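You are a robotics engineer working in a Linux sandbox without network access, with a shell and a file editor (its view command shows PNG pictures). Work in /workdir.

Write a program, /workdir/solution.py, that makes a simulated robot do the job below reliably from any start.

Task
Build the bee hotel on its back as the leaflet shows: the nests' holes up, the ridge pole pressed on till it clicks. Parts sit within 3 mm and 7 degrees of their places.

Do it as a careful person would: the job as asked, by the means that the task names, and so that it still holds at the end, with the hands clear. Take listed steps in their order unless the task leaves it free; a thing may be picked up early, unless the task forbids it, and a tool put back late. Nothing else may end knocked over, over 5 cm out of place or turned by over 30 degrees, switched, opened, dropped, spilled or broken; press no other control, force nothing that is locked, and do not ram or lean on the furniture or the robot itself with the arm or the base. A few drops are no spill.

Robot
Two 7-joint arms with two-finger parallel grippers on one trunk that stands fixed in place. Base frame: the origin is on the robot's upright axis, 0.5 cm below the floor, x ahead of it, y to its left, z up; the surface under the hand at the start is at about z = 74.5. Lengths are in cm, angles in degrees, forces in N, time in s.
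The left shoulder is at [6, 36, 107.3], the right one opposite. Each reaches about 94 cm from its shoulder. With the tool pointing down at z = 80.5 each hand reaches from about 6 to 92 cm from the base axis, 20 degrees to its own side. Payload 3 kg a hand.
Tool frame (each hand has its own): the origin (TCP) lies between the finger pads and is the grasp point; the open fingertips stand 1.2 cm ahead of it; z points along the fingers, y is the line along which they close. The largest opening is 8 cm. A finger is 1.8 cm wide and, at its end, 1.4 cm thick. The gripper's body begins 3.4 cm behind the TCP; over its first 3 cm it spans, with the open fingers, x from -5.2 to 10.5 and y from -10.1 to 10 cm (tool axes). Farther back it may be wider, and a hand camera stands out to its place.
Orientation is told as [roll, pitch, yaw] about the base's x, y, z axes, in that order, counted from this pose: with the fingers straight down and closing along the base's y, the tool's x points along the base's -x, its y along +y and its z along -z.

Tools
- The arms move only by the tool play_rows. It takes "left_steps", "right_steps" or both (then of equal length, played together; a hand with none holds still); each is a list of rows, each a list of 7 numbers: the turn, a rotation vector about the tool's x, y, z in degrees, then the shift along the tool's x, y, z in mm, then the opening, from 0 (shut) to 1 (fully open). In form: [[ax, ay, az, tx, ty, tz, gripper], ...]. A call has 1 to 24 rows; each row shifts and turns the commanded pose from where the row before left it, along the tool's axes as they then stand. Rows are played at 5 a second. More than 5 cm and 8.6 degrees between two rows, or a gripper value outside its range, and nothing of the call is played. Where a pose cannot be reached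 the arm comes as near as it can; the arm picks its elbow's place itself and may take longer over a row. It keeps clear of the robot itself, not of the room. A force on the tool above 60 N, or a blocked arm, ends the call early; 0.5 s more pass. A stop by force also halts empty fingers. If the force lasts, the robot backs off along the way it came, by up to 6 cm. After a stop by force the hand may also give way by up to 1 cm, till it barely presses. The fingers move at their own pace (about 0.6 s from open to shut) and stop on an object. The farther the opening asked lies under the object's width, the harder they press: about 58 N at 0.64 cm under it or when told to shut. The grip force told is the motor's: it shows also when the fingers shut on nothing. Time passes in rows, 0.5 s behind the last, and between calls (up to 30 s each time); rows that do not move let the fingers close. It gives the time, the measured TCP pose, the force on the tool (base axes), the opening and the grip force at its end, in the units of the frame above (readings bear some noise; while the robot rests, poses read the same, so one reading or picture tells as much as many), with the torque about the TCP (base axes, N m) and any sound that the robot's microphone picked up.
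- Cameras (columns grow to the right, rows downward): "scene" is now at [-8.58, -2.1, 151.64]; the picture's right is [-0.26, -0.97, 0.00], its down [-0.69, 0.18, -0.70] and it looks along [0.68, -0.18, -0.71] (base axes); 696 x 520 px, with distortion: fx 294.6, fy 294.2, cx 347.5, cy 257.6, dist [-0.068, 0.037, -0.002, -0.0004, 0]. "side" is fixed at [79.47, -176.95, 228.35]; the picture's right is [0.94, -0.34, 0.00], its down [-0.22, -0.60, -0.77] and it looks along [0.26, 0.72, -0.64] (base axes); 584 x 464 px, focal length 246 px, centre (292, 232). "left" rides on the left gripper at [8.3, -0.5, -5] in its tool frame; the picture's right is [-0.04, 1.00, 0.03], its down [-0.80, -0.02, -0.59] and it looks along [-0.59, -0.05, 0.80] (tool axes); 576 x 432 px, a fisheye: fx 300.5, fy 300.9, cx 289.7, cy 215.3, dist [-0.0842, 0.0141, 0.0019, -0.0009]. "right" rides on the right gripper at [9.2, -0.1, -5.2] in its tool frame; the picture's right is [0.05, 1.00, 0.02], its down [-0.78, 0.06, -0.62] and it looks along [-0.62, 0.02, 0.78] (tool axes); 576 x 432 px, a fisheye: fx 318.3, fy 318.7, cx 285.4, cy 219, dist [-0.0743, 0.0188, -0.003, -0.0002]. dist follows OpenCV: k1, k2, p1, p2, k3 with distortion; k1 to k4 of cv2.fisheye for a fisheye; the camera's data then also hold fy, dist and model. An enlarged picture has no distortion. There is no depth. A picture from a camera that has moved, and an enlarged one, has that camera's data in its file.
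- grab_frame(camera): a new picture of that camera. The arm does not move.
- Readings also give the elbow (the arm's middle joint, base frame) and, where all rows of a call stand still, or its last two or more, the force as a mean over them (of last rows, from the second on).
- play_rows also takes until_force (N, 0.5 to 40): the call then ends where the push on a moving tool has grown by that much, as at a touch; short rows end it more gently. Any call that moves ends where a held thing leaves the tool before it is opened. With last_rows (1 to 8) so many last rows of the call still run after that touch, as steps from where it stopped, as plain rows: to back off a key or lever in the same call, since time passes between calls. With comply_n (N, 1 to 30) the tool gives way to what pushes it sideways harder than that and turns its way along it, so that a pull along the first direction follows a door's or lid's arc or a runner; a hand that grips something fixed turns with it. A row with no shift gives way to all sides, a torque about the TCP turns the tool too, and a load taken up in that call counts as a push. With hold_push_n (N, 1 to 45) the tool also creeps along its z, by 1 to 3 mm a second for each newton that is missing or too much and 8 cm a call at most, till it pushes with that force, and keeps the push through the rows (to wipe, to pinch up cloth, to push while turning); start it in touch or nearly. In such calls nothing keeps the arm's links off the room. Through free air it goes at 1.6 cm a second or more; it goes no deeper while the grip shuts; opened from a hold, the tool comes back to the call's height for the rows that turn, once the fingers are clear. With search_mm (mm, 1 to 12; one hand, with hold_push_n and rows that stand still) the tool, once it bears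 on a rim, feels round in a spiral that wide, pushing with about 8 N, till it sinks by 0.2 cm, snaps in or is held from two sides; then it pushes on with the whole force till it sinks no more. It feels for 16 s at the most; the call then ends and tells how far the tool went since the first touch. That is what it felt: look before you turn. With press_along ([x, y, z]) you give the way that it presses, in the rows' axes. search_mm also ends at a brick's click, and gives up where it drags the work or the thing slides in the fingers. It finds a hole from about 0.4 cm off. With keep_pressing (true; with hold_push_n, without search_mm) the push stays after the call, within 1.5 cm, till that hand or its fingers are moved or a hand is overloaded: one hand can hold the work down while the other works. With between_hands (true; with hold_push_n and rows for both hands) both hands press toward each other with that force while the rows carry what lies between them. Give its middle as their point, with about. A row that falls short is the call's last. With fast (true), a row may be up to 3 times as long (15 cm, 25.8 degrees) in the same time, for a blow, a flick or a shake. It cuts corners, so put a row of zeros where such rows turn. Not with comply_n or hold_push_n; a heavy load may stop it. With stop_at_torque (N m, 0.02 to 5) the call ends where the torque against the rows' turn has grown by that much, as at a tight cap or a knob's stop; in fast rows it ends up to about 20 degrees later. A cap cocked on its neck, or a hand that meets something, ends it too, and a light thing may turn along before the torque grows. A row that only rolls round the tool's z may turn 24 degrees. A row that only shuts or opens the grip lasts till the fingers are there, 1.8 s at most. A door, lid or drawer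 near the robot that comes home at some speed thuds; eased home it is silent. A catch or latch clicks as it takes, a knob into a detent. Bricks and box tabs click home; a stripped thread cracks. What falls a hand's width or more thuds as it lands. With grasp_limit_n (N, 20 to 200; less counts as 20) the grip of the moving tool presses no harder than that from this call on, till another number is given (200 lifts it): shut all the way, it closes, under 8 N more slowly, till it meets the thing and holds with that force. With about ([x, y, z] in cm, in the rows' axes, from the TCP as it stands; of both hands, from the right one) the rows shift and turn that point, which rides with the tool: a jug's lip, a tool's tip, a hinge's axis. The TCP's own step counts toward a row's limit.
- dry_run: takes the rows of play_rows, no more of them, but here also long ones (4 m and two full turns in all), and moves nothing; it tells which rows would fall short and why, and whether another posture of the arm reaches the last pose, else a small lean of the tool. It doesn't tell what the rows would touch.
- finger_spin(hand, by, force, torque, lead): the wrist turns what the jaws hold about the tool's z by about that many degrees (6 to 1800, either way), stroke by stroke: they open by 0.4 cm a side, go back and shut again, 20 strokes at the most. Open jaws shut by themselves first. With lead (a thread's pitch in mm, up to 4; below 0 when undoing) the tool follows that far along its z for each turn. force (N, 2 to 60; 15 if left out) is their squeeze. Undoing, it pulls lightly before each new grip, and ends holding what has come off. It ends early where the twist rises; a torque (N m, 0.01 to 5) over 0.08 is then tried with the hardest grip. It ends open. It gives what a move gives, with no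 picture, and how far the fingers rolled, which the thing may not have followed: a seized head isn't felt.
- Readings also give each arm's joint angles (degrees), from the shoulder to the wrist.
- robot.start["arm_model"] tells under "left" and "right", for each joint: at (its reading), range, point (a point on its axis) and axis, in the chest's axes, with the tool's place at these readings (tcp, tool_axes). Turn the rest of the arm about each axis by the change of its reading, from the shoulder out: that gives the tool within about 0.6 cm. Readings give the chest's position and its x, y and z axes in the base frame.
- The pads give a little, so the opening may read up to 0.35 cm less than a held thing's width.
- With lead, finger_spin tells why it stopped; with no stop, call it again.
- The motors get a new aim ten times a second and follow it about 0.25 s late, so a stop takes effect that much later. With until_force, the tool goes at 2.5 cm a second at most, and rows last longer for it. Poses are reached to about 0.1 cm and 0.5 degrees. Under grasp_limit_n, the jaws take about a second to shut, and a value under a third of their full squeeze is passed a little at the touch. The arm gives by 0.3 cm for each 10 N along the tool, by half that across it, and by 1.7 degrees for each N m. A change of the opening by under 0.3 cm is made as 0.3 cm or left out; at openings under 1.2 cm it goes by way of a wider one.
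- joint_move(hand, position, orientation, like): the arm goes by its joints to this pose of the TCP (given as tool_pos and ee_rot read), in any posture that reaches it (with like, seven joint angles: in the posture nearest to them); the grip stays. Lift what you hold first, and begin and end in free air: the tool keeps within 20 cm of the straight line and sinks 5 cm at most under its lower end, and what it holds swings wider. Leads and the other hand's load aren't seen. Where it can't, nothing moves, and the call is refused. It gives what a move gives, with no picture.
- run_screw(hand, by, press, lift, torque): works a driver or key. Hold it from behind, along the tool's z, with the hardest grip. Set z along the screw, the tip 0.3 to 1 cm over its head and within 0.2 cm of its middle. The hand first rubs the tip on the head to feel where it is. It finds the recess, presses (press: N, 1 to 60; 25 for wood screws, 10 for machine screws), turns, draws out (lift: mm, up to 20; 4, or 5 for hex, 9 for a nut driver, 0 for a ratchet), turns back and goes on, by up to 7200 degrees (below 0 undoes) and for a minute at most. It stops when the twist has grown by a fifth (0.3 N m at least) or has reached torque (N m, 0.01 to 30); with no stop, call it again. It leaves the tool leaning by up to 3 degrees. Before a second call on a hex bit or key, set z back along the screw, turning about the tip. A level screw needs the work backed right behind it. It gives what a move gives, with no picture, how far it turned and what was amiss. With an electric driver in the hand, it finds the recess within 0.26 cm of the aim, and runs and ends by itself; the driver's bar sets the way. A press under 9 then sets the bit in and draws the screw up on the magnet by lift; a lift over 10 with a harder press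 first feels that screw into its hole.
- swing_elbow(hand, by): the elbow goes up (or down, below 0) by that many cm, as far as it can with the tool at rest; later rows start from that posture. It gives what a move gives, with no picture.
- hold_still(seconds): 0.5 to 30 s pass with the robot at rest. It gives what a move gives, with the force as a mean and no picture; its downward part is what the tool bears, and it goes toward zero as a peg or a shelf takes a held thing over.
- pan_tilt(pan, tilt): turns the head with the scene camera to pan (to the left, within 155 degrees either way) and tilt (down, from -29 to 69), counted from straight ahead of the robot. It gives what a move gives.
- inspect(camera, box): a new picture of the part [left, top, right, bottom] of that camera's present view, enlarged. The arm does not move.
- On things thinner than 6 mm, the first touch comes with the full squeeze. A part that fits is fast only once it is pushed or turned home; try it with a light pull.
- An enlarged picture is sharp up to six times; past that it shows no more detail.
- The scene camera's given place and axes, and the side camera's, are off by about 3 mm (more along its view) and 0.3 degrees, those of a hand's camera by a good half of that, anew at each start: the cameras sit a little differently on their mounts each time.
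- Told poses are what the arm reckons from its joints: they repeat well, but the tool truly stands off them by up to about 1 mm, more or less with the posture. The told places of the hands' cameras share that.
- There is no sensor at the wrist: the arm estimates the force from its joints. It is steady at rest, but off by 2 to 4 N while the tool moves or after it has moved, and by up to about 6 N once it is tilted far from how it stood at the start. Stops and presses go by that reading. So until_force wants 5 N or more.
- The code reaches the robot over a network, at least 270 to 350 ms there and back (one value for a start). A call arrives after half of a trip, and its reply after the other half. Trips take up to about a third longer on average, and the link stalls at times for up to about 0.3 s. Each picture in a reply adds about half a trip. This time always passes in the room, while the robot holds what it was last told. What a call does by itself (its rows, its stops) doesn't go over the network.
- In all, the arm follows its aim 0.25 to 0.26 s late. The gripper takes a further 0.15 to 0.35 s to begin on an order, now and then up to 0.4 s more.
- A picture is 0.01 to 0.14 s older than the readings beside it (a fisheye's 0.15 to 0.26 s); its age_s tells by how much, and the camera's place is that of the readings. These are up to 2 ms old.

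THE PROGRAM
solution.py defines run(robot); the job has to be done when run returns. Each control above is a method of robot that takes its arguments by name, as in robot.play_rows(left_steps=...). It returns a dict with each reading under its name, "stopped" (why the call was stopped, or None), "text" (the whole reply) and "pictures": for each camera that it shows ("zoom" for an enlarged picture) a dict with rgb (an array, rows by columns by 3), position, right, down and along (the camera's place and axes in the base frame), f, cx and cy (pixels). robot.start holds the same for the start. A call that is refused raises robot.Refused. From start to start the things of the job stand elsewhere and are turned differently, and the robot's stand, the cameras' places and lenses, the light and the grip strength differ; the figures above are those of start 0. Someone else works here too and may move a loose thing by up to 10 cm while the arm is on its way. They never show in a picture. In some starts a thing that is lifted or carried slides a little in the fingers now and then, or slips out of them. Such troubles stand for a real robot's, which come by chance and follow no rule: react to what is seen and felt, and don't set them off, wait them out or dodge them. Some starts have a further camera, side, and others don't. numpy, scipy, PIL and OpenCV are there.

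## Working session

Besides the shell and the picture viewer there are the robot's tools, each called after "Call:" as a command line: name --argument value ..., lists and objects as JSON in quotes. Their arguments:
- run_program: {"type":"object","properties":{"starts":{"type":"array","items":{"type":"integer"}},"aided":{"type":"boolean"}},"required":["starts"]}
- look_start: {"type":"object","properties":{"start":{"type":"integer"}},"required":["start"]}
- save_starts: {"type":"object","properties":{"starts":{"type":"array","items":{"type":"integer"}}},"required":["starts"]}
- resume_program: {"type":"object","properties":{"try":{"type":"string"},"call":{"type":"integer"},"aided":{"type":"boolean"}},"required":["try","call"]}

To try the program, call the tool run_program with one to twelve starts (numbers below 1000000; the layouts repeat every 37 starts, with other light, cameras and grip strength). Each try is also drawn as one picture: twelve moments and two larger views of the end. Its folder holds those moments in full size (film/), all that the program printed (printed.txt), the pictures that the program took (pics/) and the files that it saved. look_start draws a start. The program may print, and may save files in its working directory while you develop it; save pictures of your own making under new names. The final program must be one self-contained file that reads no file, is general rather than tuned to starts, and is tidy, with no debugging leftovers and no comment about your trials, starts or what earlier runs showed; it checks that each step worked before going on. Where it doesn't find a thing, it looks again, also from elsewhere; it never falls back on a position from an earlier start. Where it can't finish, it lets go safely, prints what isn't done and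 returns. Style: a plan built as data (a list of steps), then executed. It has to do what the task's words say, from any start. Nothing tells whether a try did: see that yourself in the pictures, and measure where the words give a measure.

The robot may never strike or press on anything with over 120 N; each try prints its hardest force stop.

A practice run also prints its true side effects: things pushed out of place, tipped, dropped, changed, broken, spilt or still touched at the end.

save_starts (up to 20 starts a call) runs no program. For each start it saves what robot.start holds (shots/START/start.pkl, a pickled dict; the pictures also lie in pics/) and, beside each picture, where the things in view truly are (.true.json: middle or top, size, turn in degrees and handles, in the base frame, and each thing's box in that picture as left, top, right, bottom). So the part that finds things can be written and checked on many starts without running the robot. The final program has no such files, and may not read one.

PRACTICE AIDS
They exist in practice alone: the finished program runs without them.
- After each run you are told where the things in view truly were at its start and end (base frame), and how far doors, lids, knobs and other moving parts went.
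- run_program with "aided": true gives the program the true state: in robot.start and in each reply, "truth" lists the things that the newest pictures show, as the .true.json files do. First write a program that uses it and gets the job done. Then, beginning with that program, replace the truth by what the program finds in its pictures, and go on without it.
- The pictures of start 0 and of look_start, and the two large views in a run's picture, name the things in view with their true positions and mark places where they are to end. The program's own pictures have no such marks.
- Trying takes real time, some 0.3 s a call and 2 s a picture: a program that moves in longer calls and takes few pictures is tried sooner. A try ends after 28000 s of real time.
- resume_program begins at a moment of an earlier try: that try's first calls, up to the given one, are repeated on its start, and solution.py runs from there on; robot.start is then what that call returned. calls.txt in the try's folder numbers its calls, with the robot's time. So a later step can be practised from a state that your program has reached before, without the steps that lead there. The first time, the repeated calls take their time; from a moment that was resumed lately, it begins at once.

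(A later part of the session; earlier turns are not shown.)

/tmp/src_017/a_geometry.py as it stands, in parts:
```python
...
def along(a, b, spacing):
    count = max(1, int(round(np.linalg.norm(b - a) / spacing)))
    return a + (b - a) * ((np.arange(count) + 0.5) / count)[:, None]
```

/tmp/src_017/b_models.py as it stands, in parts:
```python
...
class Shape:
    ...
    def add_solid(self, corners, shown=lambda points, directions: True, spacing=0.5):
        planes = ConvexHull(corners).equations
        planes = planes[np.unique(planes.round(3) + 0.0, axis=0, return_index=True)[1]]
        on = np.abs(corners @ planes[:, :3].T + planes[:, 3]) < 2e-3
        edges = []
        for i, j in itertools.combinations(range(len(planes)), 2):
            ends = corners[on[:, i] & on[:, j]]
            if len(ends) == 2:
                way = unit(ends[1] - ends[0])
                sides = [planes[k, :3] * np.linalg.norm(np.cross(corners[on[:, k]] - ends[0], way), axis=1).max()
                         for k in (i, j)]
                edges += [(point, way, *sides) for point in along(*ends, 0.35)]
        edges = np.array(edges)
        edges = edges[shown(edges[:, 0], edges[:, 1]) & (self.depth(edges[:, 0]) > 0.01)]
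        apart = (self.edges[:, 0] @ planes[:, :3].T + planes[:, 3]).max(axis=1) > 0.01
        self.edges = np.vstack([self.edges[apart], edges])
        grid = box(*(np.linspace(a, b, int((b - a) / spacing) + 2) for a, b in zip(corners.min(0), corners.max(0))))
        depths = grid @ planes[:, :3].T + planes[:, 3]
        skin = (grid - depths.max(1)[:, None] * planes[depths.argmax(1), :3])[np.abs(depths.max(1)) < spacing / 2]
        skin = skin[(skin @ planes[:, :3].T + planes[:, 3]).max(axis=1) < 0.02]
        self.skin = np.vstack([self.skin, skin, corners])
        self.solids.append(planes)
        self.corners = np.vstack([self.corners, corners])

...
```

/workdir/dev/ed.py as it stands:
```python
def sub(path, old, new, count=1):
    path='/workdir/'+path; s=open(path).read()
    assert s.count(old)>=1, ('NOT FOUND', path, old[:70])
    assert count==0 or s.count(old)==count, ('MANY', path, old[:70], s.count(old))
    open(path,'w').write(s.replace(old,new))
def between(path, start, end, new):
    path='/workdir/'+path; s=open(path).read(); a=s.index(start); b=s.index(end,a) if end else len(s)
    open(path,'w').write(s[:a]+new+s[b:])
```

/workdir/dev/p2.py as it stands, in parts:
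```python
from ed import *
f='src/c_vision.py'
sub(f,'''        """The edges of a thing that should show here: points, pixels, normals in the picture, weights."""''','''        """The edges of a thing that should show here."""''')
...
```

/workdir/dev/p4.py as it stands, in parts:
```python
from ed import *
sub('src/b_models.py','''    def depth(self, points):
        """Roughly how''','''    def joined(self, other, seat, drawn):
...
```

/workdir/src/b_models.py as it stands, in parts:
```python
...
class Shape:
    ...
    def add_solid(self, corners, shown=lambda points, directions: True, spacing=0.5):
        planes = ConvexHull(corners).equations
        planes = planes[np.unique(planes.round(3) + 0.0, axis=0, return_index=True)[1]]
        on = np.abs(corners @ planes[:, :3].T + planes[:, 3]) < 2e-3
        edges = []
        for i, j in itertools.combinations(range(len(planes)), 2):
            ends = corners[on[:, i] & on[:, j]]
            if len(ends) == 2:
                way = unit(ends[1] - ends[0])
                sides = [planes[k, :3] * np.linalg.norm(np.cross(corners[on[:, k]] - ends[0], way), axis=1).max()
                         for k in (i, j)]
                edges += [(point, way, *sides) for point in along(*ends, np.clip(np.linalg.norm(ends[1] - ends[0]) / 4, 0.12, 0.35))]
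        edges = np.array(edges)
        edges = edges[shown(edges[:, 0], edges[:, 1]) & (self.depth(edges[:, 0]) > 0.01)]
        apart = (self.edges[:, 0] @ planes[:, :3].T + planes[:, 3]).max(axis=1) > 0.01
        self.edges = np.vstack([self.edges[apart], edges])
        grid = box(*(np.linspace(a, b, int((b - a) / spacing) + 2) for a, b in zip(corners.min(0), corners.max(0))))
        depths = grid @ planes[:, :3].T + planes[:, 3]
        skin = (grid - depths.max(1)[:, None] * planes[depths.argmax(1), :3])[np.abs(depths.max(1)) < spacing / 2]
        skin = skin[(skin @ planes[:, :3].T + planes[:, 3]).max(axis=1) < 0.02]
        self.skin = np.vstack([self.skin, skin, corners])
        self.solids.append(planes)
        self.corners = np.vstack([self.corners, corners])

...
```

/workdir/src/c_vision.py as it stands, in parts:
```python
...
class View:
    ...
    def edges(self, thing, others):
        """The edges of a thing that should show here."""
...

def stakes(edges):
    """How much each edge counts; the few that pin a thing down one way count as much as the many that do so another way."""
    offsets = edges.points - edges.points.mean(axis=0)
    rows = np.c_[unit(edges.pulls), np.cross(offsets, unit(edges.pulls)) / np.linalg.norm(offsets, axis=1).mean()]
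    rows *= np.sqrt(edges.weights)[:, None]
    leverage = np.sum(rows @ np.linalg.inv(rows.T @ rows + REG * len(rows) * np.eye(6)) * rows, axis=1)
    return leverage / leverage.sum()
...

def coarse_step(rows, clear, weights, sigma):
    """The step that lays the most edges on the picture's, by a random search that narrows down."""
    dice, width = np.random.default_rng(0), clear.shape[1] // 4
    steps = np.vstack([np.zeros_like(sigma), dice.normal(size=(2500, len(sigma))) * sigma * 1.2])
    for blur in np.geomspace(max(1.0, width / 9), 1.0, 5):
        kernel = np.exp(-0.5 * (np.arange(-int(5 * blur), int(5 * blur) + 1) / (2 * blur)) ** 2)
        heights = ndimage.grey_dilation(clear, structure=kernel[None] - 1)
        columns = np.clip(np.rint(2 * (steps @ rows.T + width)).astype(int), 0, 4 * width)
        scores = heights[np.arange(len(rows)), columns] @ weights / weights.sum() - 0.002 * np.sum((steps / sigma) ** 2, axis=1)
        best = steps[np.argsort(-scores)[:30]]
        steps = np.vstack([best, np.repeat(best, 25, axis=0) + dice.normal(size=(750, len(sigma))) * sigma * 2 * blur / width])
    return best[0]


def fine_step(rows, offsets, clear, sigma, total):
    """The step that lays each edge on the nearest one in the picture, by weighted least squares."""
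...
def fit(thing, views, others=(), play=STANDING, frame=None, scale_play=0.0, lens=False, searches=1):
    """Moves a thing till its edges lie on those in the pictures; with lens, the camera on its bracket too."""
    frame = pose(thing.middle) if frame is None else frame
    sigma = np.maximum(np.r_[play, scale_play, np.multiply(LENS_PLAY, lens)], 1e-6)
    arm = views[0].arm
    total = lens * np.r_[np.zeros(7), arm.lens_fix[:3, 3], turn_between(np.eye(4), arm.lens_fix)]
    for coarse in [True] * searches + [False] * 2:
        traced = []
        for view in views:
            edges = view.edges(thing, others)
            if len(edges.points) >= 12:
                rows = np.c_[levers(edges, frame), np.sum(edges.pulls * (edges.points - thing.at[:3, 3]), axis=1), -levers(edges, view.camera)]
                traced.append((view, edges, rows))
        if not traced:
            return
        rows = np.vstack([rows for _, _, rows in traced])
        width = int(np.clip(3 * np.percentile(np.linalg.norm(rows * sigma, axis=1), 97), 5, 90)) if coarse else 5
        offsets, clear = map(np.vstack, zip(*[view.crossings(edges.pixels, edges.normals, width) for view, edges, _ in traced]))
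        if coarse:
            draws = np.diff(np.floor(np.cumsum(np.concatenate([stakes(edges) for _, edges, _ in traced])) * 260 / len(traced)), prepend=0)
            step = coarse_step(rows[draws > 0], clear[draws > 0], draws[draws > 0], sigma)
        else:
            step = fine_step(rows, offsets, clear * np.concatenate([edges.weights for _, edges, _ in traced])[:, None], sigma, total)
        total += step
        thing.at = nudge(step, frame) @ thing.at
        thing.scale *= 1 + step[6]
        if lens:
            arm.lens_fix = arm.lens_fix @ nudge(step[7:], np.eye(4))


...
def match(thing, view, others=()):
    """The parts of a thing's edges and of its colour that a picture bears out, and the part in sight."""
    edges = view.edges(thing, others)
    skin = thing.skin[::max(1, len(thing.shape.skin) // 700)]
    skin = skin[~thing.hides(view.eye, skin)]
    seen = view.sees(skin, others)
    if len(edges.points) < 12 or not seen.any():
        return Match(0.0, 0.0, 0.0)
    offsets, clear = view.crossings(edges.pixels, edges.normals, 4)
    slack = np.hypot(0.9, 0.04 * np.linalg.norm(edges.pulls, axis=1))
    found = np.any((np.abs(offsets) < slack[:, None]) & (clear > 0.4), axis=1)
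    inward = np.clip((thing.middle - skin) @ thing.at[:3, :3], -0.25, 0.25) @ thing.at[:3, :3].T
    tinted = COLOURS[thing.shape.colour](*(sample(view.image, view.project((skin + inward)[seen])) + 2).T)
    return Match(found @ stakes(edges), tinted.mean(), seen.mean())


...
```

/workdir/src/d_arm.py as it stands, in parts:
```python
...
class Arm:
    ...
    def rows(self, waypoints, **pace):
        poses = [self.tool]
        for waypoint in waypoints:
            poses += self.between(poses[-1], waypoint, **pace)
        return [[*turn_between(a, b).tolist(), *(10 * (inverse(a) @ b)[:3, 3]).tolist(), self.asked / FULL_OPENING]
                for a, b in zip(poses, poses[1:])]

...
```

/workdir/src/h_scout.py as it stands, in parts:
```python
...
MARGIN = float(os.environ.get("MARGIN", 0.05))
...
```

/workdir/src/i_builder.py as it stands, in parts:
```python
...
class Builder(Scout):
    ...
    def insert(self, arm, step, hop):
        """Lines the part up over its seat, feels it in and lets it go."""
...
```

```bash
cd /workdir && cat src/h_scout.py src/i_builder.py
```

```text
# ---------------------------------------------------------------------------- looking about

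SURVEY_HEIGHT = 117.0
SURVEY_SPOTS = ((49, 58), (68, 48), (49, 35), (68, 16), (49, 12))
# The looks at the shell that tell how a camera sits: distance, yaw off the arm's line, slant.
GAUGING_LOOKS = ((34, 0, 30), (18, 0, 48), (20, 0, 4), (19, 45, 46), (20, 90, 24), (19, -45, 46),
                 (20, -100, 36), (19, -180, 24), (30, -180, 4))
# How far a pose is likely to be off, how far it may be, and the match that ends the search at once.
Plays = namedtuple("Plays", "narrow wide enough")
ON_TABLE = Plays((0.25, 0.25, 0.15, 0.1, 0.1, 3.0), (0.6, 0.6, 0.2, 0.1, 0.1, 12.0), 0.72)
OFF_TABLE = Plays(LOOSELY, (0.4, 0.4, 0.4, 3.0, 3.0, 10.0), 0.72)
IN_FINGERS = Plays((0.12, 0.04, 0.08, 0.3, 0.5, 1.0), (0.5, 0.12, 0.5, 0.7, 5.0, 3.0), 0.92)
TURNED = Plays(LOOSELY, (0.8, 0.8, 0.5, 5.0, 5.0, 20.0), 0.8)
IN_SEAT = Plays((0.08, 0.08, 0.06, 0.3, 0.3, 1.5), (0.2, 0.2, 1.2, 2.0, 2.0, 10.0), 0.7)
SHELL_PLAYS = Plays((0.15, 0.15, 0.15, 0.03, 0.03, 0.6), (0.8, 0.8, 0.2, 0.03, 0.03, 4.0), 0.62)
SCATTER = np.random.default_rng(1).permuted(np.linspace([-1.25] * 6, 1.25, 16), axis=0)
MARGIN = float(os.environ.get("MARGIN", 0.05))
HOLE_SHADE = 0.7    # a hole is darker than this, against the face round it


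class Scout:
    """Moves the arms about and keeps the bench up to date."""

    def __init__(self, robot):
        self.arms = [Arm(robot, side) for side in ("left", "right")]
        self.bench = Bench()

    def go(self, arm, goal):
        """A hand that lies level, or is to, tips over at a place where its wrist has room."""
        tipping = (arm.tool[2, 2] > -0.55) != (goal[2, 2] > -0.55)
        roomy = tool_pose((MIDDLE[0], 28 * arm.sign, self.bench.table + MEETING_HEIGHT + 3), -90 * arm.sign)
        for stop in [roomy] * bool(tipping) + [goal]:
            arm.move(*route(self.bench, arm, stop), stride=3.0 if arm.load else 4.5)

    def park(self, arm):
        """Takes an arm out of the other's way; a load stays over the table."""
        home = tool_pose((58, 50 * arm.sign, self.bench.table + 18) if arm.load else (34, 58 * arm.sign, SURVEY_HEIGHT - 4))
        if gap(arm.tool, home) > 3:
            try:
                self.go(arm, home)
            except Setback:
                if arm.tool[2, 3] < self.bench.table + 16:
                    raise
                arm.unwind(home)

    def travel(self, arm, goal, meeting=None):
        for other in self.arms:
            if other not in (arm, meeting):
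                self.park(other)
        self.go(arm, goal)

    def look_from(self, arm, tool, points=None):
        arm.asked = arm.asked if arm.load else FULL_OPENING
        self.travel(arm, tool)
        return arm.look(points)

    def can_look_from(self, arm, tool):
        return (arm.reaches(tool, FULL_STRETCH - 1) and tool[2, 3] > self.bench.table + 12
                and min(clearance(arm, tool, FULL_OPENING, self.bench.cloud())) > 1.9)

    def overview(self, shift=(0, 0)):
        """Enlarged pictures of the whole table; the leaflet is looked for on the way."""
        views, wide = [], []
        for arm, (x, y) in itertools.product([arm for arm in self.arms if not arm.load], np.add(SURVEY_SPOTS, shift)):
            stretch = [(x + ahead, y * arm.sign, USUAL_TABLE + 4) for ahead in (-11, 48)]
            views.append(self.look_from(arm, tool_pose((x, y * arm.sign, SURVEY_HEIGHT)), stretch))
            if not self.bench.leaflet and x < 60 and y < 45:
                wide.append(arm.look())
        if wide:
            self.bench.find_leaflet(wide)
        return views

    def gauge(self, arm):
        """Measures the shell's size and place, and how the arm's camera sits, from several sides."""
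        bench, shell, views = self.bench, self.bench.shell, []
        for distance, yaw, slant in GAUGING_LOOKS:
            point = shell.place((0, 2, RIM))
            tool = arm.aimed_at(point, distance, heading(arm.outward(point)) + yaw * arm.sign, slant)
            if self.can_look_from(arm, tool):
                views.append(self.look_from(arm, tool, shell.skin if distance > 25 else None))
        if len(views) < 2:
            return
        trial = shell.copy(shell.at)
        for some in (views[:1], views[:2], views):
            fit(trial, some, bench.things(but=shell), (0.4, 0.4, 0.5, 0.03, 0.03, 1.0), scale_play=0.015, lens=len(some) > 1, searches=2)
        if np.mean([belief(match(trial, view, bench.things(but=shell))) for view in views]) < SURE:
            arm.lens_fix = np.eye(4)
            raise Lost("the shell is not where it was seen")
        for thing in [shell, *bench.parts]:
            thing.scale = trial.scale
        bench.shift_shell(trial.at)
        bench.table, arm.gauged = trial.at[2, 3], len(views) > 4

    def survey(self):
        """Finds the shell and the loose parts, from other places too if one is missing."""
        bench, seen = self.bench, False
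        for shift in ((0, 0), (7, -7), (-6, 8)):
            views = self.overview(shift)
            seen |= bench.find_shell(views)
            if seen:
                if not any(arm.gauged for arm in self.arms):
                    self.gauge(min(self.arms, key=lambda arm: np.linalg.norm(arm.shoulder - bench.shell.middle)))
                for part in list(bench.parts):
                    if part.seat is None and not self.holder(part) and bench.is_gone(part, views):
                        bench.forget(part)
                bench.find_parts(views)
                if not bench.missing():
                    return
        if not seen:
            raise Lost("the shell is nowhere to be seen")

    def holder(self, part):
        return next((arm for arm in self.arms if arm.load is part), None)

    def plays(self, thing):
        level = thing.at @ inverse(scaled(thing.rest.pose, thing.scale))
        return ON_TABLE if level[2, 2] > 0.999 and level[2, 3] < self.bench.table + 0.4 else OFF_TABLE

    def refit(self, thing, views, plays, frame=None):
        """A thing's pose as some pictures show it: within the narrow play, unless the wide one fits clearly better."""
        others, frame = self.bench.things(but=thing), pose(thing.middle) if frame is None else frame
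        guesses = [(np.zeros(6), [plays.narrow]), (np.zeros(6), [plays.wide, np.multiply(plays.wide, 0.3)]),
                   *((dice * plays.wide, [np.multiply(plays.wide, 0.5), np.multiply(plays.wide, 0.3)]) for dice in SCATTER)]
        best = (0.0, None)
        for count, (step, stages) in enumerate(guesses):
            trial = thing.copy(nudge(step, frame) @ thing.at)
            for play in stages:
                fit(trial, views, others, play, frame, searches=3 - len(stages))
            found = Match(*np.mean([match(trial, view, others) for view in views], axis=0))
            if found.edges > best[0] + MARGIN and belief(found) > SURE:
                best = found.edges, trial.at
            if best[0] > max(0.55, plays.enough - 0.05 * count):
                break
        if best[1] is None:
            raise Lost(f"the {thing.kind} is not where it should be", thing)
        return best[1]

    def find_way_up(self, part):
        """Looks at the ends of a lying part, and turns its model so that the holes are where they show."""
        bench, shape, shades = self.bench, part.shape, {}
        mouth = shape.mouths.mean(axis=0)
        face = shape.skin[np.abs(shape.skin[:, 2] - mouth[2]) < 0.7] * (0.8, 0.8, 0) + Z * mouth[2]

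        def turned(flip, twist=0):
            level = pose(part.middle, (part.at @ inverse(part.rest.pose))[:3, :3])
            return part.copy(nudge(np.r_[0, 0, 0, Z * flip], level) @ part.at @ turn(Z * twist))

        def lightness(view, points):
            return np.maximum(sample(view.image, view.project(points)) @ LIGHTS[shape.colour], 1)

        for aside, flip, arm in itertools.product((0, 20, -20, 40, -40, 55, -55), (0, 180), self.arms):
            point = turned(flip).place(mouth)
            tool = arm.aimed_at(point, 24, heading(part.middle - point) + aside, 46)
            if (flip not in shades and self.can_look_from(arm, tool)
                    and arm.sight.moved_to(tool).sees(turned(flip).place(shape.mouths), bench.things(but=part)).all()):
                view = self.look_from(arm, tool, part.skin)
                part.at = self.refit(part, [view], self.plays(part))
                shades[flip] = min((np.mean(lightness(view, turned(flip, twist).place(shape.mouths)))
                                    / np.percentile(lightness(view, turned(flip).place(face)), 70), twist) for twist in shape.twists)
                if shades[flip][0] < HOLE_SHADE / 2:
                    break
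        flip = min((0, 180), key=lambda flip: shades.get(flip, (HOLE_SHADE, 0)))
        part.at, part.known_way_up = turned(flip, shades.get(flip, (0, 0))[1]).at, bool(shades)


# ---------------------------------------------------------------------------- building

ATTEMPTS = 8
SQUEEZE = 0.6         # the jaws press with full force when asked to shut by this much more
CLICK_TRAVEL = 0.9    # the last stretch of the pole's way, which takes a firm push
# The part that was put in last, and the tool pose from which it is checked.
Placed = namedtuple("Placed", "step part arm tool")


class Builder(Scout):
    """Carries out the plan."""

    placed = None

    def grasp(self, thing, grip):
        arm, giver = grip.arm, self.holder(thing)
        width = grip.clamp.width * thing.scale

        def above(by):
            return shifted(thing.at @ inverse(grip.hold), Z * by)

        arm.asked = min(FULL_OPENING, width + PICK_GAP)
        self.travel(arm, above(5), meeting=giver)
        thing.at = self.refit(thing, [arm.look()], self.plays(thing))
        if not arm.can_go(above(0)) or not arm.feel(above(3.5), above(0)):
            raise Setback(f"the fingers did not get round the {thing.kind}")
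        arm.settle(above(0), within=0.12)
        arm.open_to(0)
        if abs(arm.opening + 0.1 - width) > 0.2 + (0.55 if grip.clamp.cost >= ROUGH else 0.08) * width:
            arm.open_to(max(width, arm.opening) + PICK_GAP)
            raise Lost(f"the fingers missed the {thing.kind}", thing)
        arm.asked = max(0.0, arm.opening - SQUEEZE)
        hold = grip.hold @ inverse(thing.at) @ swung(thing, grip)
        clamp = Clamp(grip.clamp.tips, grip.clamp.yaw, (arm.opening + 0.1) / thing.scale, grip.clamp.cost)
        arm.load, arm.grip = thing, Grip(0.0, arm, hold, clamp)

    def pick(self, part, grip):
        arm, giver = grip.arm, self.holder(part)
        self.grasp(part, grip)
        part.rack = None
        if giver:
            self.let_go(giver, PICK_GAP)
            giver.move(giver.tool @ pose(-Z * 14), stride=2.0)
        else:
            arm.rise(2.5)
        if grip.clamp.cost >= ROUGH:
            part.at = self.refit(part, [arm.look()], TURNED, pose(arm.tool[:3, 3]))
            arm.grip = arm.grip._replace(hold=inverse(arm.tool) @ part.at)

    def let_go(self, arm, clear_by):
        arm.load = None
        arm.open_to(arm.opening + 0.1 + clear_by)

    def check_load(self, arm, view):
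        """Sees how the part sits in the fingers; if it has slid far, its way has to be planned anew."""
        part, before = arm.load, arm.grip.hold
        part.at = self.refit(part, [view], IN_FINGERS, arm.tool)
        arm.grip = arm.grip._replace(hold=inverse(arm.tool) @ part.at)
        if gap(before, arm.grip.hold) > 0.45 or angle_between(before, arm.grip.hold) > 4:
            raise Setback(f"the {part.kind} slid in the fingers")

    def check_shell(self, view):
        """Sees where the shell is now, if enough of it shows."""
        bench, shell = self.bench, self.bench.shell
        if len(view.edges(shell, bench.things(but=shell)).points) > 110:
            bench.shift_shell(flat_pose(*shell.at[:2, 3], bench.table, heading(shell.at[:3, 0])))
            bench.shift_shell(self.refit(shell, [view], SHELL_PLAYS))

    def carry(self, arm, goal):
        self.travel(arm, goal @ inverse(arm.grip.hold))
        view = arm.look()
        self.check_load(arm, view)
        return view

    def set_down(self, arm, goal):
        self.carry(arm, shifted(goal, Z * 1.5))
        arm.settle(shifted(goal @ inverse(arm.grip.hold), Z * 1.5), within=0.15)
        arm.feel(shifted(goal @ inverse(arm.grip.hold), -Z * 0.15), force=6, stride=0.2)
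        self.let_go(arm, PICK_GAP)
        arm.rise(4)

    def insert(self, arm, step, hop):
        """Lines the part up over its seat, feels it in and lets it go."""
        bench, part, arm.heard_click = self.bench, arm.load, False

        def over_seat(height, aside=0.0):
            return bench.in_shell(shifted(hop.goal, Z * (height - FLOOR) + aside * step.seat[:3, 1]))

        def tool_at(*place):
            return over_seat(*place) @ inverse(arm.grip.hold)

        def left_to(height):
            return part.at[2, 3] - over_seat(height)[2, 3]

        top = FLOOR + ROOF[2] + 1.0
        self.check_shell(self.carry(arm, over_seat(top, 4 * bool(step.aside))))
        way = [tool_at(height, step.aside) for height in (top - 0.3, step.entry + 0.5)]
        if not arm.can_go(tool_at(FLOOR + hop.short)) or not arm.feel(*way):
            raise Setback(f"the {part.kind} did not get down to its seat")
        view = arm.look()
        self.check_load(arm, view)
        self.check_shell(view)
        arm.settle(tool_at(step.entry + 0.35))
        if not arm.feel(shifted(arm.tool, -Z * left_to(step.entry - 0.7)), force=6, stride=0.15):
            arm.push_down(9, search_mm=3)
            if left_to(step.entry - 0.5) > 0:
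                raise Setback(f"the {part.kind} did not find its way in")
        end = FLOOR + max(hop.short, CLICK_TRAVEL * step.clicks)
        if left_to(end) > 0.05:
            arm.feel(shifted(arm.tool, -Z * (left_to(end) + 0.15 * (end == FLOOR))), force=12, stride=0.3)
        for force in (15, 30):
            if left_to(end) > 0.25:
                arm.push_down(force, search_mm=2)
        if left_to(end) > 1.0:
            raise Setback(f"the {part.kind} stuck on its way down")
        self.let_go(arm, RELEASE_GAP)
        part.seat, self.placed = hop.goal, Placed(step, part, arm, shifted(arm.tool, Z * 5))
        arm.rise(5)

    def press(self, arm, part, clicks):
        """Presses a part home with the shut fingers."""
        top = part.place((*part.shape.corners[:, :2].mean(axis=0), part.shape.size[2]))
        tools = [turn(-less * lean_of(arm.tool)) @ arm.tool for less in (0, 0.4, 0.7, 1)]
        tools = [shifted(tool, top - apply(tool, (np.clip(-6 * tool[2, 0], -0.9, 0.9), 0, FINGERTIP))) for tool in tools]
        planner = Planner(self.bench, self.arms, part)
        home = [tool for tool in tools if tool is tools[0] or planner.strain(arm, tool, 0.0) < 2.5][-1]
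        arm.asked = 0.0
        arm.move(shifted(home, Z * 3.3), stride=0.5)
        arm.settle(shifted(home, Z * 3.0))
        arm.feel(shifted(home, -Z * 0.3), stride=0.25)
        for force in (20, 35, 45):
            if not arm.heard_click and (clicks or arm.tool[2, 3] > home[2, 3] + 0.1):
                arm.push_down(force)
        arm.rise(3.5)

    def height_over_seat(self, arm, part):
        """Looks whether a part is in its seat, and how far it stands proud."""
        view = arm.look()
        self.check_shell(view)
        seen = self.refit(part, [view], IN_SEAT, part.at)
        return (apply(seen, part.shape.corners) - apply(part.at, part.shape.corners))[:, 2].max()

    def make_fast(self, step, part, arm, tool):
        if gap(arm.tool, tool) > 1:
            self.travel(arm, tool)
        if step.clicks or self.height_over_seat(arm, part) > 0.18:
            self.press(arm, part, step.clicks)
            if self.height_over_seat(arm, part) > 0.28:
                raise Setback(f"the {part.kind} does not go home")

    def next_move(self, step):
        """The part to carry next for a step, and its hop."""
        for arm in self.arms:
            if arm.load:
                planner = Planner(self.bench, self.arms, arm.load)
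                hop = (arm.load.kind == step.kind and planner.next_hop(step, arm.grip)) or planner.aside(arm.grip)
                if not hop:
                    raise Setback(f"there is no free place for the {arm.load.kind}")
                return arm.load, hop
        for part in self.bench.loose(step.kind):
            if not part.known_way_up:
                self.find_way_up(part)
        part, hop = next_move(self.bench, self.arms, step)
        if not hop:
            raise Lost(f"no {step.kind} is to be had")
        return part, hop

    def build(self, step):
        """One step of the plan, from wherever its part is now."""
        for _ in range(14):
            if self.placed and self.placed.step is step:
                return self.make_fast(*self.placed)
            part, hop = self.next_move(step)
            arm = hop.grip.arm
            if not arm.load:
                self.pick(part, hop.grip)
                if part.kind != step.kind:
                    self.set_down(arm, hop.goal)
            elif hop.to == "table":
                self.set_down(arm, hop.goal)
            elif hop.to == "hand":
                self.carry(arm, hop.goal)
                self.pick(part, hop.next)
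            else:
                self.insert(arm, step, hop)
        raise Setback(f"the {step.kind} got no nearer to its seat")

    def put_aside(self, part, keep_free=np.zeros((0, 3))):
        """Stands a part on a free spot, from the hand or from where it is."""
        for _ in range(2):
            arm = self.holder(part)
            hop = Planner(self.bench, self.arms, part, keep_free).aside(arm and arm.grip)
            if not hop:
                raise Setback(f"there is no free place for the {part.kind}")
            if arm:
                return self.set_down(arm, hop.goal)
            self.pick(part, hop.grip)

    def give_up(self, arm):
        """Lowers whatever the hand holds till it rests, over a free spot if there is one, and lets it go."""
        for x, y in Planner(self.bench, self.arms, arm.load).free_spots():
            tool = tool_pose((x, y, self.bench.table + 12), heading(arm.outward((x, y, 0))))
            if arm.reaches(shifted(tool, -Z * 10)):
                self.travel(arm, tool)
                break
        arm.feel(shifted(arm.tool, Z * (self.bench.table + 1.5 - arm.tool[2, 3])), force=6)
        self.let_go(arm, 2 * PICK_GAP)
        arm.rise(8)

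    def place_shell(self, steps):
        """Slides the shell to where these steps are in reach, if they are not."""
        bench = self.bench
        drag = plan_drag(bench, self.arms, steps)
        if drag:
            arm = drag.grip.arm
            for part in drag.in_the_way:
                self.put_aside(part, drag.swept)
            self.grasp(bench.shell, drag.grip)
            arrived = arm.feel(*(at @ inverse(drag.grip.hold) for at in drag.way), force=25, stride=1.0)
            self.let_go(arm, PICK_GAP)
            arm.rise(8)
            self.check_shell(arm.look())
            if not arrived:
                raise Lost("the shell met something on its way")

    def recover(self, trouble):
        """Takes the working hand clear after a setback, and looks round afresh if something is lost."""
        bench, thing = self.bench, trouble.thing
        for arm in self.arms:
            arm.play([])
            if not thing:
                arm.mishaps.append(arm.tool)
            if arm.tool[2, 3] < bench.table + 16:
                arm.rise(min(7, bench.table + 17 - arm.tool[2, 3]))
            if thing and thing is arm.load:
                self.give_up(arm)
        if thing in bench.parts and thing.seat is None:
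            bench.forget(thing)
        if isinstance(trouble, Lost):
            self.survey()

    def insist(self, action, *arguments):
        trouble = None
        for _ in range(ATTEMPTS):
            try:
                if trouble:
                    self.recover(trouble)
                return action(*arguments)
            except Setback as setback:
                trouble = setback
        raise trouble

    def prepare(self):
        self.insist(self.survey)
        self.insist(self.place_shell, PLAN)
        for arm in self.arms:
            if not arm.gauged:
                self.insist(self.gauge, arm)

    def stand_clear(self):
        for action, arm in itertools.product((self.give_up, self.park), self.arms):
            try:
                if arm.load or action == self.park:
                    action(arm)
            except (Setback, arm.robot.Refused) as trouble:
                print(f"The hands may not be clear: {trouble}.")


def run(robot):
    builder, left = Builder(robot), list(PLAN)
    try:
        builder.prepare()
        while left:
            builder.insist(builder.build, left[0])
            left.pop(0)
        print("The bee hotel is built.")
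    except (Setback, robot.Refused) as trouble:
        print(f"Stopped, as {trouble}. Not built in: {', '.join(step.kind for step in left)}.")
    builder.stand_clear()
```

```bash
cd /workdir && cat dev/hooks.py dev/build.sh dev/lib.py dev/lg.sh dev/show.py dev/mkresume.py dev/ed.py; ls dev; ls runs | tail -20
```

```text
# ---- dev hooks
import pickle as _pk, time as _time, os as _os
np.set_printoptions(precision=2, suppress=True, linewidth=170)
_LOG = open('log.txt', 'w'); _N = [0]; _T0 = _time.time(); _LAST = {'t': 0}
def log(*a): print('[%4.0f|%4.0f]' % (_time.time() - _T0, _LAST['t']), *a, file=_LOG, flush=True)
def desc(T): return '(%.2f %.2f %.2f|yaw %.1f tilt %.1f)' % (*T[:3, 3], heading(T[:3, 0]), np.degrees(np.arccos(np.clip(T[2, 2], -1, 1))))
_look = Arm.look
_STATE = [lambda: None]; _BENCH=[]
def _dlook(self, points=None, tag=None):
    v = _look(self, points); v.number = _N[0]; _N[0] += 1
    p = dict(v.picture); p['rgb'] = cv2.imencode('.png', np.asarray(p['rgb']))[1]
    _pk.dump(dict(picture=p, side=self.side, tool=v.tool, opening=v.opening, lens_fix=self.lens_fix, tag=tag, state=_STATE[0](), joints=self.read('joint angles')), open('v%03d.pkl' % v.number, 'wb'))
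    return v
Arm.look = _dlook
def _state(B):
    f=lambda t: t and (t.kind,t.at,t.scale,t.shape.size[0],t.seat,B.racks.index(t.rack) if t.rack in B.racks else None)
    return dict(table=B.table,shell=f(B.shell),leaflet=f(B.leaflet),parts=[f(t) for t in B.parts],racks=[f(t) for t in B.racks],footprints=B.footprints)
_binit = Bench.__init__
def _dbinit(self):
    _binit(self); _BENCH[:]=[self]; _STATE[0]=lambda: _state(self)
Bench.__init__ = _dbinit
_play = Arm.play
def _dplay(self, rows, **o):
    ok=_play(self, rows, **o); r=self.reply; _LAST['t']=r['t']
    extra={k:v for k,v in r.items() if not k.startswith(('left_','right_','chest','head')) and 'joints allow' not in k and k not in ('t','text','pictures','stopped')}
    if o or not ok or extra or not rows: log('    play',self.side[0],len(rows),{k:v for k,v in o.items() if k!='press_along'} or '',desc(self.tool@POINTING_DOWN),'F',self.read('force'),'open',self.read('opening'),(r['stopped'] or '').split(': ',1)[-1].split(';')[0].replace('the force on the tool changed by as much as was asked','TOUCH'),{k:v for k,v in extra.items() if 'stopped' not in k} or '')
    return ok
Arm.play=_dplay

if 'Builder' in globals():
    def _wrap(cls,name,before=None,after=None):
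        f=getattr(cls,name)
        def g(self,*a,**k):
            if before: before(self,*a,**k)
            try: r=f(self,*a,**k)
            except Setback as e:
                if not hasattr(e,'told'): e.told=1; log('!!',name,'v%d'%(_N[0]-1),type(e).__name__,e)
                raise
            if after: after(self,r,*a,**k)
            return r
        setattr(cls,name,g)
    def _rel(a,b): return '%s %s'%((inverse(a)@b)[:3,3],turn_between(a,b).round(1))
    def _refit(self,r,thing,view,plays,frame=None):
        m=match(thing.copy(r),view,self.bench.things(but=thing)); f=pose(thing.middle) if frame is None else frame
        log('  refit',thing.kind,'v%d'%view.number,_rel(f,r@inverse(thing.at)@f),np.array(m),len(view.edges(thing,self.bench.things(but=thing))[0]))
    _wrap(Scout,'refit',after=_refit)
    _wrap(Scout,'gauge',after=lambda s,r,arm: log('gauge',arm.side,desc(s.bench.shell.at),round(s.bench.shell.scale,4),_rel(np.eye(4),arm.lens_fix)))
    def _surveyed(s,r):
        log('survey done; missing',s.bench.missing())
        if not _os.path.exists('bench.pkl'): _pk.dump((_state(s.bench),{a.side:a.lens_fix for a in s.arms}),open('bench.pkl','wb'))
    _wrap(Scout,'survey',after=_surveyed)
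    _wrap(Builder,'build',before=lambda s,step: log('STEP',[k for k,p in enumerate(PLAN) if p is step],step.kind))
    _wrap(Planner,'next_hop',after=lambda s,h,step,held=None: s.bench is _BENCH[0] and log('  hop',s.part.middle,h and (h.to,h.grip.arm.side,'cost %.1f short %.2f'%(h.cost,h.short),'pitch %.0f'%np.degrees(np.arcsin(np.clip((s.part.at@inverse(h.grip.hold))[2,0],-1,1))),desc(h.goal))))
    _wrap(Arm,'settle',after=lambda s,r,goal,**k: log('    settled',_rel(goal,s.tool)))
    _wrap(Builder,'let_go',before=lambda s,arm,c: log('  let go at',desc(inverse(s.bench.shell.at)@arm.load.at),'F',arm.read('force')))
    _wrap(Builder,'recover',before=lambda s,t: log('!!! RECOVER',type(t).__name__,t))
    _wrap(Builder,'height_over_seat',after=lambda s,r,arm,part: log('  proud %.2f'%r))
    _wrap(Builder,'put_aside',before=lambda s,part,*a: log('  aside',part.kind,part.middle))
    _wrap(Builder,'give_up',before=lambda s,a: log('  give up'))
    _wrap(Scout,'find_way_up',after=lambda s,r,pole: log('  bore',pole.known_way_up,desc(pole.at)))
    _pd=plan_drag
    def plan_drag(b,a,s):
        d=_pd(b,a,s); log('drag',d and (desc(b.shell.at),desc(d.way[-1]),d.grip.arm.side,[p.kind for p in d.in_the_way])); return d
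    _run=run
    def run(robot):
        try: _run(robot); log('END')
        except Exception:
            import traceback; log('CRASH',traceback.format_exc()); print('CRASH')

#!/bin/bash
# build.sh [extra files...] : concatenates src + extras into solution.py
cd /workdir; cat src/[a-z]_*.py "$@" > solution.py; python3 -m py_compile solution.py && wc -l solution.py
import glob,json,sys,time,os,pickle,types
sys.path.insert(0,'/workdir/dev')
from mont import mont
for _f in sorted(glob.glob('/workdir/src/[a-y]_*.py')): exec(compile(open(_f).read(),_f,'exec'))
np.set_printoptions(precision=2,suppress=True,linewidth=160)
class FakeArm:
    def __init__(s): s.lens_fix=np.eye(4)
class NoHand:
    def hides(s,e,p): return np.zeros(len(p),bool)
def oldview(png,arm):
    c=json.load(open(png[:-4]+'.json')); c['rgb']=cv2.imread(png)[...,::-1].copy()
    told=pose(c['position'],np.column_stack([c[k] for k in ('right','down','along')]))
    told[:3,:3]=Rotation.from_matrix(told[:3,:3]).as_matrix()
    v=View(c,arm,told@pose((0,0,-60)),8.); v.name=png; return v
def truth(s):
    seen={}
    for f in glob.glob(f'/workdir/shots/{s%37}/pics/*.true.json'):
        for t in json.load(open(f))['things']: seen[(t['name'],tuple(t['centre']))]=t
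    return list(seen.values())
def nearest(view,px,n,w):
    o,c=view.crossings(px,n,w); i=np.arange(len(px)),(c*np.exp(-(o/w)**2)).argmax(1); return o[i],c[i]
def draw(view,things,others=(),k=1,crop=False,gamma=.7):
    im=(255*(np.asarray(view.picture['rgb'])/255.)**gamma).astype('uint8')
    im=cv2.resize(im,None,fx=k,fy=k,interpolation=cv2.INTER_CUBIC); al=[]
    for t in things:
        p,px,n,_,_=view.edges(t,[o for o in [*things,*others] if o is not t])
        if not len(p): continue
        off,cl=nearest(view,px,n,3)
        for q,o,c in zip(px,off,cl):
            cv2.circle(im,tuple(np.round(((q+.5)*k-.5)*16).astype(int).tolist()),22,(0,255,255) if abs(o)<1.2 and c>.4 else (255,0,255),-1,cv2.LINE_AA,4)
        al.append(px)
    if crop and al:
        a=np.vstack(al)*k; c=(a.min(0)+a.max(0))/2; r=np.ptp(a,axis=0).max()/2+12*k
        im=cv2.getRectSubPix(im,(int(2*r),int(2*r)),tuple(map(float,c)))
    return im
def desc(T): return '(%.2f %.2f %.2f | yaw %.1f tilt %.1f)'%(*T[:3,3],heading(T[:3,0]),np.degrees(np.arccos(np.clip(T[2,2],-1,1))))

class OffArm(Arm):
    def __init__(s,side):
        s.side=side; s.sign=1 if side=='left' else -1; s.shoulder=np.array([6,36*s.sign,107.3]); s.lens_fix=np.eye(4); s.asked=8.; s.load=None; s.mishaps=[]
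def loadviews(folder,numbers=None,fix=False):
    arms={h:OffArm(h) for h in ('left','right')}; out=[]
    fs=sorted(glob.glob(folder+'/**/v[0-9][0-9][0-9].pkl',recursive=True))
    for f in fs:
        n=int(f[-7:-4])
        if numbers is not None and n not in numbers and n>1: continue
        d=pickle.load(open(f,'rb')); d['picture']['rgb']=cv2.imdecode(d['picture']['rgb'],1); a=arms[d['side']]
        v=View(d['picture'],a,d['tool'],d['opening']); v.number=n; v.tag=d['tag']; v.d=d
        if not hasattr(a,'sight'): a.sight=v
        if fix: a.lens_fix=d['lens_fix']
        if numbers is None or n in numbers: out.append(v)
    return out,arms

def loadbench(st,B=None):
    B=B or Bench(); mk=lambda t: Thing(t[0],B.shapes[t[0]],t[1],t[2]) if t else None
    B.table=st['table']; B.shell=mk(st['shell']); B.leaflet=mk(st['leaflet']); B.parts=[]; B.footprints=st['footprints']
    B.racks=[Thing('rack',B.cheeks['roof board' if t[3]<10 else 'white divider'],t[1],t[2]) for t in st['racks']]
    for t in st['parts']:
        p=mk(t); p.seat=t[4]; p.rack=B.racks[t[5]] if t[5] is not None else None; B.parts.append(p)
    return B
#!/bin/bash
# lg.sh RUN [context lines] [max events]: setbacks of a try with the lines before
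grep -v "settled" /workdir/runs/$1/log.txt | grep -B${2:-4} -m${3:-3} "^\[[ 0-9|]*\] !! \|CRASH" | sed 's/the force on the tool changed by as much as was asked.*/TOUCH/; s/until_force/uf/' | cut -c1-${4:-190}
from lib import *
# show.py RUN n n nr RUN n ... : views with the model as known then ('r': raw)
ims=[]
for a in sys.argv[1:]:
    if 'start' in a: folder='/workdir/runs/'+a; continue
    n=int(a.rstrip('r')); vs,arms=loadviews(folder,[n],fix=True); v=vs[-1]; B=loadbench(v.d['state'])
    ims.append(draw(v,[] if a.endswith('r') else [t for t in B.things() if t.kind not in('rack','leaflet')],B.racks)); cv2.putText(ims[-1],folder[-3:]+' '+a,(5,25),0,.8,(255,255,0),2)
cols=3 if len(ims)>4 else min(2,len(ims)); h=max(i.shape[0] for i in ims); ims=[np.pad(i,((0,h-i.shape[0]),(0,0),(0,0))) for i in ims]; ims+=[ims[0]*0]*(-len(ims)%cols)
cv2.imwrite('/workdir/pics/m.png',np.vstack([np.hstack(ims[k:k+cols]) for k in range(0,len(ims),cols)])[...,::-1])
# mkresume.py RUN VIEW STEP NSTEPS: builds solution.py that goes on from the bench as known at that view; prints the call number
import sys,pickle,base64,glob,subprocess,re
run,n,k,cnt=sys.argv[1],int(sys.argv[2]),int(sys.argv[3]),int(sys.argv[4]); fix={}
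for i in range(n,-1,-1):
    d=pickle.load(open(f'/workdir/runs/{run}/v{i:03d}.pkl','rb')); fix.setdefault(d['side'],d['lens_fix'])
    if i==n: st=d['state']
    if len(fix)==2: break
open('/workdir/dev/x_resume.py','w').write(f'''
import base64 as _b
def _prepare(self):
    st,fix=_pk.loads(_b.b64decode({base64.b64encode(pickle.dumps((st,fix)))!r})); B=self.bench
    mk=lambda t: Thing(t[0],B.shapes[t[0]],t[1],t[2]) if t else None
    B.table=st['table']; B.shell=mk(st['shell']); B.leaflet=mk(st['leaflet']); B.parts=[]; B.footprints=st['footprints']
    B.racks=[Thing('rack',B.cheeks['roof board' if t[3]<10 else 'white divider'],t[1],t[2]) for t in st['racks']]
    for t in st['parts']:
        p=mk(t); p.seat=t[4]; p.rack=B.racks[t[5]] if t[5] is not None else None; B.parts.append(p)
    for a in self.arms: a.lens_fix=fix[a.side]; a.gauged=True; a.asked=a.opening
Builder.prepare=_prepare
PLAN=PLAN[{k}:{k+cnt}]
''')
subprocess.run(['/workdir/dev/build.sh','dev/hooks.py','dev/x_resume.py',*sys.argv[5:]])
looks=[l for l in open(f'/workdir/runs/{run}/calls.txt') if 'grab_frame' in l or 'inspect' in l]
print('call',looks[n].strip())
def sub(path, old, new, count=1):
    path='/workdir/'+path; s=open(path).read()
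    assert s.count(old)>=1, ('NOT FOUND', path, old[:70])
    assert count==0 or s.count(old)==count, ('MANY', path, old[:70], s.count(old))
    open(path,'w').write(s.replace(old,new))
def between(path, start, end, new):
    path='/workdir/'+path; s=open(path).read(); a=s.index(start); b=s.index(end,a) if end else len(s)
    open(path,'w').write(s[:a]+new+s[b:])
ba.py
base0.py
build.sh
cases.pkl
cases.py
ed.py
fix009.pkl
hooks.py
leaf.py
lg.sh
lib.py
mkbench.py
mkresume.py
mont.py
p1.py
p2.py
p3.py
p4.py
plot.py
show.py
t1.py
t10.py
t11.py
t12.py
t13.py
t14.py
t2.py
t20.py
t21.py
t22.py
t23.py
t24.py
t25.py
t26.py
t3.py
t4.py
t5.py
t6.py
t7.py
t8.py
t9.py
tri.py
x_model.py
x_resume.py
x_survey.py
x_tail.py
010_start76
010_start77
011_start76
012_start106
012_start78
012_start88
013_start78
013_start88
014_start115
014_start131
014_start133
015_start115
016_start115
017_start148
017_start150
017_start151
017_start153
017_start155
017_start158
L
```

```bash
cd /workdir && cp -r src /tmp/src_018pre && cat > /tmp/e1.py <<'EOF'
import sys; sys.path.insert(0,'/workdir/dev')
from ed import *
V='src/c_vision.py'
between(V,'def stakes(edges):','def coarse_step','')
sub(V,'''        if coarse:
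            draws = np.diff(np.floor(np.cumsum(np.concatenate([stakes(edges) for _, edges, _ in traced])) * 260 / len(traced)), prepend=0)
            step = coarse_step(rows[draws > 0], clear[draws > 0], draws[draws > 0], sigma)
        else:
            step = fine_step(rows, offsets, clear * np.concatenate([edges.weights for _, edges, _ in traced])[:, None], sigma, total)
''','''        weights, some = np.concatenate([edges.weights for _, edges, _ in traced]), slice(None, None, 1 + len(rows) // 260)
        if coarse:
            step = coarse_step(rows[some], clear[some], weights[some], sigma)
        else:
            step = fine_step(rows, offsets, clear * weights[:, None], sigma, total)
''')
sub(V,'found @ stakes(edges)','np.average(found, weights=edges.weights)')
M='src/b_models.py'
sub(M,'along(*ends, np.clip(np.linalg.norm(ends[1] - ends[0]) / 4, 0.12, 0.35))','along(*ends, 0.35)')
H='src/h_scout.py'
sub(H,'MARGIN = float(os.environ.get("MARGIN", 0.05))\n','')
sub(H,'best[0] + MARGIN','best[0] + 0.05')
EOF
python3 /tmp/e1.py; diff /tmp/src_017/c_vision.py src/c_vision.py; cat dev/t25.py dev/cases.py; cat dev/t26.py
```

```text
34a35,38
> # Points on edges, where they show, their normals there, and how many pixels a cm along x, y or z pulls them that way.
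> Edges = namedtuple("Edges", "points pixels normals pulls weights")
> 
> 
85c89
<         """The edges of a thing that should show here: points, pixels, normals in the picture, weights."""
---
>         """The edges of a thing that should show here."""
95,97c99,103
<         pixels = self.project(thing.place(points[shows]))
<         ways = unit(self.project(thing.place((points + 0.01 * directions)[shows])) - pixels)
<         return thing.place(points[shows]), pixels, ways[:, ::-1] * (1, -1), np.where(crease[shows], 0.4, 1.0)
---
>         points, directions = thing.place(points[shows]), directions[shows] @ thing.at[:3, :3].T
>         pixels = self.project(points)
>         rates = (self.project(points[:, None] + 0.01 * np.eye(3)) - pixels[:, None]) / 0.01
>         normals = unit(np.einsum("ij,ijk->ik", directions, rates))[:, ::-1] * (1, -1)
>         return Edges(points, pixels, normals, np.einsum("ijk,ik->ij", rates, normals), np.where(crease[shows], 0.4, 1.0))
125,127c131,133
< def levers(points, pulls, frame):
<     """How the points' offsets in the picture change with a nudge in this frame."""
<     return np.c_[pulls @ frame[:3, :3], np.radians(np.cross(points - frame[:3, 3], pulls) @ frame[:3, :3])]
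---
> def levers(edges, frame):
>     """How the edges' offsets in the picture change with a nudge in this frame."""
>     return np.c_[edges.pulls @ frame[:3, :3], np.radians(np.cross(edges.points - frame[:3, 3], edges.pulls) @ frame[:3, :3])]
130c136
< def coarse_step(rows, clear, sigma):
---
> def coarse_step(rows, clear, weights, sigma):
138c144
<         scores = heights[np.arange(len(rows)), columns].mean(axis=1) - 0.002 * np.sum((steps / sigma) ** 2, axis=1)
---
>         scores = heights[np.arange(len(rows)), columns] @ weights / weights.sum() - 0.002 * np.sum((steps / sigma) ** 2, axis=1)
165,173c171,175
<             points, pixels, normals, weights = view.edges(thing, others)
<             pulls = np.column_stack([np.sum((view.project(points + 0.01 * axis) - pixels) * normals, axis=1) / 0.01
<                                      for axis in (X, Y, Z)])
<             rows = np.c_[levers(points, pulls, frame), np.sum(pulls * (points - thing.at[:3, 3]), axis=1),
<                          -levers(points, pulls, view.camera)]
<             some = slice(None, None, 1 + coarse * len(points) * len(views) // 260)
<             traced.append((view, rows[some], pixels[some], normals[some], weights[some]))
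<         rows = np.vstack([entry[1] for entry in traced])
<         if len(rows) < 12:
---
>             edges = view.edges(thing, others)
>             if len(edges.points) >= 12:
>                 rows = np.c_[levers(edges, frame), np.sum(edges.pulls * (edges.points - thing.at[:3, 3]), axis=1), -levers(edges, view.camera)]
>                 traced.append((view, edges, rows))
>         if not traced:
175,178c177,184
<         width = int(np.clip(3 * np.percentile(np.linalg.norm(rows * sigma, axis=1), 90), 5, 90)) if coarse else 5
<         offsets, clear = map(np.vstack, zip(*[view.crossings(pixels, normals, width) for view, _, pixels, normals, _ in traced]))
<         clear *= np.concatenate([entry[4] for entry in traced])[:, None]
<         step = coarse_step(rows, clear, sigma) if coarse else fine_step(rows, offsets, clear, sigma, total)
---
>         rows = np.vstack([rows for _, _, rows in traced])
>         width = int(np.clip(3 * np.percentile(np.linalg.norm(rows * sigma, axis=1), 97), 5, 90)) if coarse else 5
>         offsets, clear = map(np.vstack, zip(*[view.crossings(edges.pixels, edges.normals, width) for view, edges, _ in traced]))
>         weights, some = np.concatenate([edges.weights for _, edges, _ in traced]), slice(None, None, 1 + len(rows) // 260)
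>         if coarse:
>             step = coarse_step(rows[some], clear[some], weights[some], sigma)
>         else:
>             step = fine_step(rows, offsets, clear * weights[:, None], sigma, total)
191,192c197,198
<     points, pixels, normals, weights = view.edges(thing, others)
<     skin = thing.skin[::max(1, len(thing.shape.skin) // 400)]
---
>     edges = view.edges(thing, others)
>     skin = thing.skin[::max(1, len(thing.shape.skin) // 700)]
195c201
<     if len(points) < 12 or seen.sum() < 8:
---
>     if len(edges.points) < 12 or not seen.any():
197,198c203,204
<     offsets, clear = view.crossings(pixels, normals, 4)
<     slack = np.hypot(0.9, 0.04 * view.picture["f"] / np.linalg.norm(points - view.eye, axis=1))
---
>     offsets, clear = view.crossings(edges.pixels, edges.normals, 4)
>     slack = np.hypot(0.9, 0.04 * np.linalg.norm(edges.pulls, axis=1))
202c208
<     return Match(np.average(found, weights=weights), tinted.mean(), seen.mean())
---
>     return Match(np.average(found, weights=edges.weights), tinted.mean(), seen.mean())
# shell refit, alone or as the hotel, from perturbed guesses
from cases import *
al=pickle.load(open('cases.pkl','rb')); rng=np.random.default_rng(0)
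sel=[c for c in al if c[3]=='shell']; E=[]; t0=time.time(); M=[]
for r,n,k,s in sel[::int(sys.argv[2])]:
    S,v,t,_=load(r,n,k); B=S.bench; built=sum(p.seat is not None for p in B.parts)
    if built<int(sys.argv[3]): continue
    if sys.argv[1]=='hotel': t=B.hotel()
    prior=t.at; rel=lambda a,b:(lambda d: np.r_[d[:3,3],turn_between(np.eye(4),d)[2]])(inverse(a)@b)
    try: base=S.refit(t,[v],SHELL_PLAYS)
    except Lost: print(r,n,built,'LOST'); continue
    errs=[]
    for _ in range(2):
        t.at=prior@flat_pose(*rng.normal(size=2)*.3,0,rng.normal()*1.2)
        try: errs.append(np.linalg.norm(apply(S.refit(t,[v],SHELL_PLAYS),(0,10,3))-apply(base,(0,10,3))))
        except Lost: errs.append(9.)
    m=match(t.copy(base),v,B.things(but=t)); M.append(m.edges)
    E+=errs
    if max(errs)>.08 or m.edges<.6 or np.abs(rel(prior,base)[:2]).max()>.2: print(r[-3:],n,built,rel(prior,base),np.array(m),len(v.edges(t.copy(base),B.things(but=t)).points),np.array(errs))
e=np.array(E); print(sys.argv[1],len(e),'median %.2f  >.08: %.2f  >.3: %.2f lost %.2f'%(np.median(e),np.mean(e>.08),np.mean(e>.3),np.mean(e>8)),np.percentile(M,[0,10,50,90]),time.time()-t0)
# collects every refit of the logged tries: (run, view, kind, situation)
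from lib import *
import re
def cases(runs):
    out=[]
    for r in runs:
        f='/workdir/runs/'+r
        for l in open(f+'/log.txt'):
            m=re.search(r'  refit ([a-z ]+) v(\d+) ',l)
            if m: out.append((r,int(m[2]),m[1]))
    return out
_B=Bench()
def load(r,n,kind):
    fs=glob.glob(f'/workdir/runs/{r}/v{n:03d}.pkl'); d=pickle.load(open(fs[0],'rb')); d['picture']['rgb']=cv2.imdecode(d['picture']['rgb'],1)
    a=OffArm(d['side']); a.lens_fix=d['lens_fix']; v=View(d['picture'],a,d['tool'],d['opening']); v.d=d; v.number=n
    B=loadbench(d['state'],copy.copy(_B)); S=Scout.__new__(Scout); S.bench=B; S.arms=[a]
    t=B.shell if kind=='shell' else min((p for p in B.parts if p.kind==kind),key=lambda p: np.linalg.norm(p.skin-v.tool[:3,3],axis=1).min())
    held=t.depth(v.tool[None,:3,3]+.5*v.tool[:3,2])[0]<0.2 or np.linalg.norm(t.skin-v.tool[:3,3],axis=1).min()<1.
    sit='shell' if kind=='shell' else 'seat' if t.seat is not None else 'held' if held else 'table'
    return S,v,t,sit
RUNS=['014_start115','014_start131','014_start133']+[os.path.basename(p) for p in sorted(glob.glob('/workdir/runs/01[7-9]*')+glob.glob('/workdir/runs/0[2-9]*'))]
if __name__=='__main__':
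    al=[(*c,load(*c)[3]) for c in cases(RUNS)]
    pickle.dump(al,open('cases.pkl','wb'))
    import collections; print(collections.Counter((k,s) for r,n,k,s in al))
from lib import *
for r in sys.argv[1:]:
    last=None
    for f in sorted(glob.glob(f'/workdir/runs/{r}/v*.pkl'))[:125]:
        d=pickle.load(open(f,'rb')); j=d['joints']; T=d['tool']
        if last is None or np.abs(j-last).max()>25: print(r[-3:],f[-7:-4],d['side'][0],np.round(T[:3,3]),'tilt %2.0f'%np.degrees(np.arccos(-T[2,2])),np.round(j).astype(int))
        last=j
```

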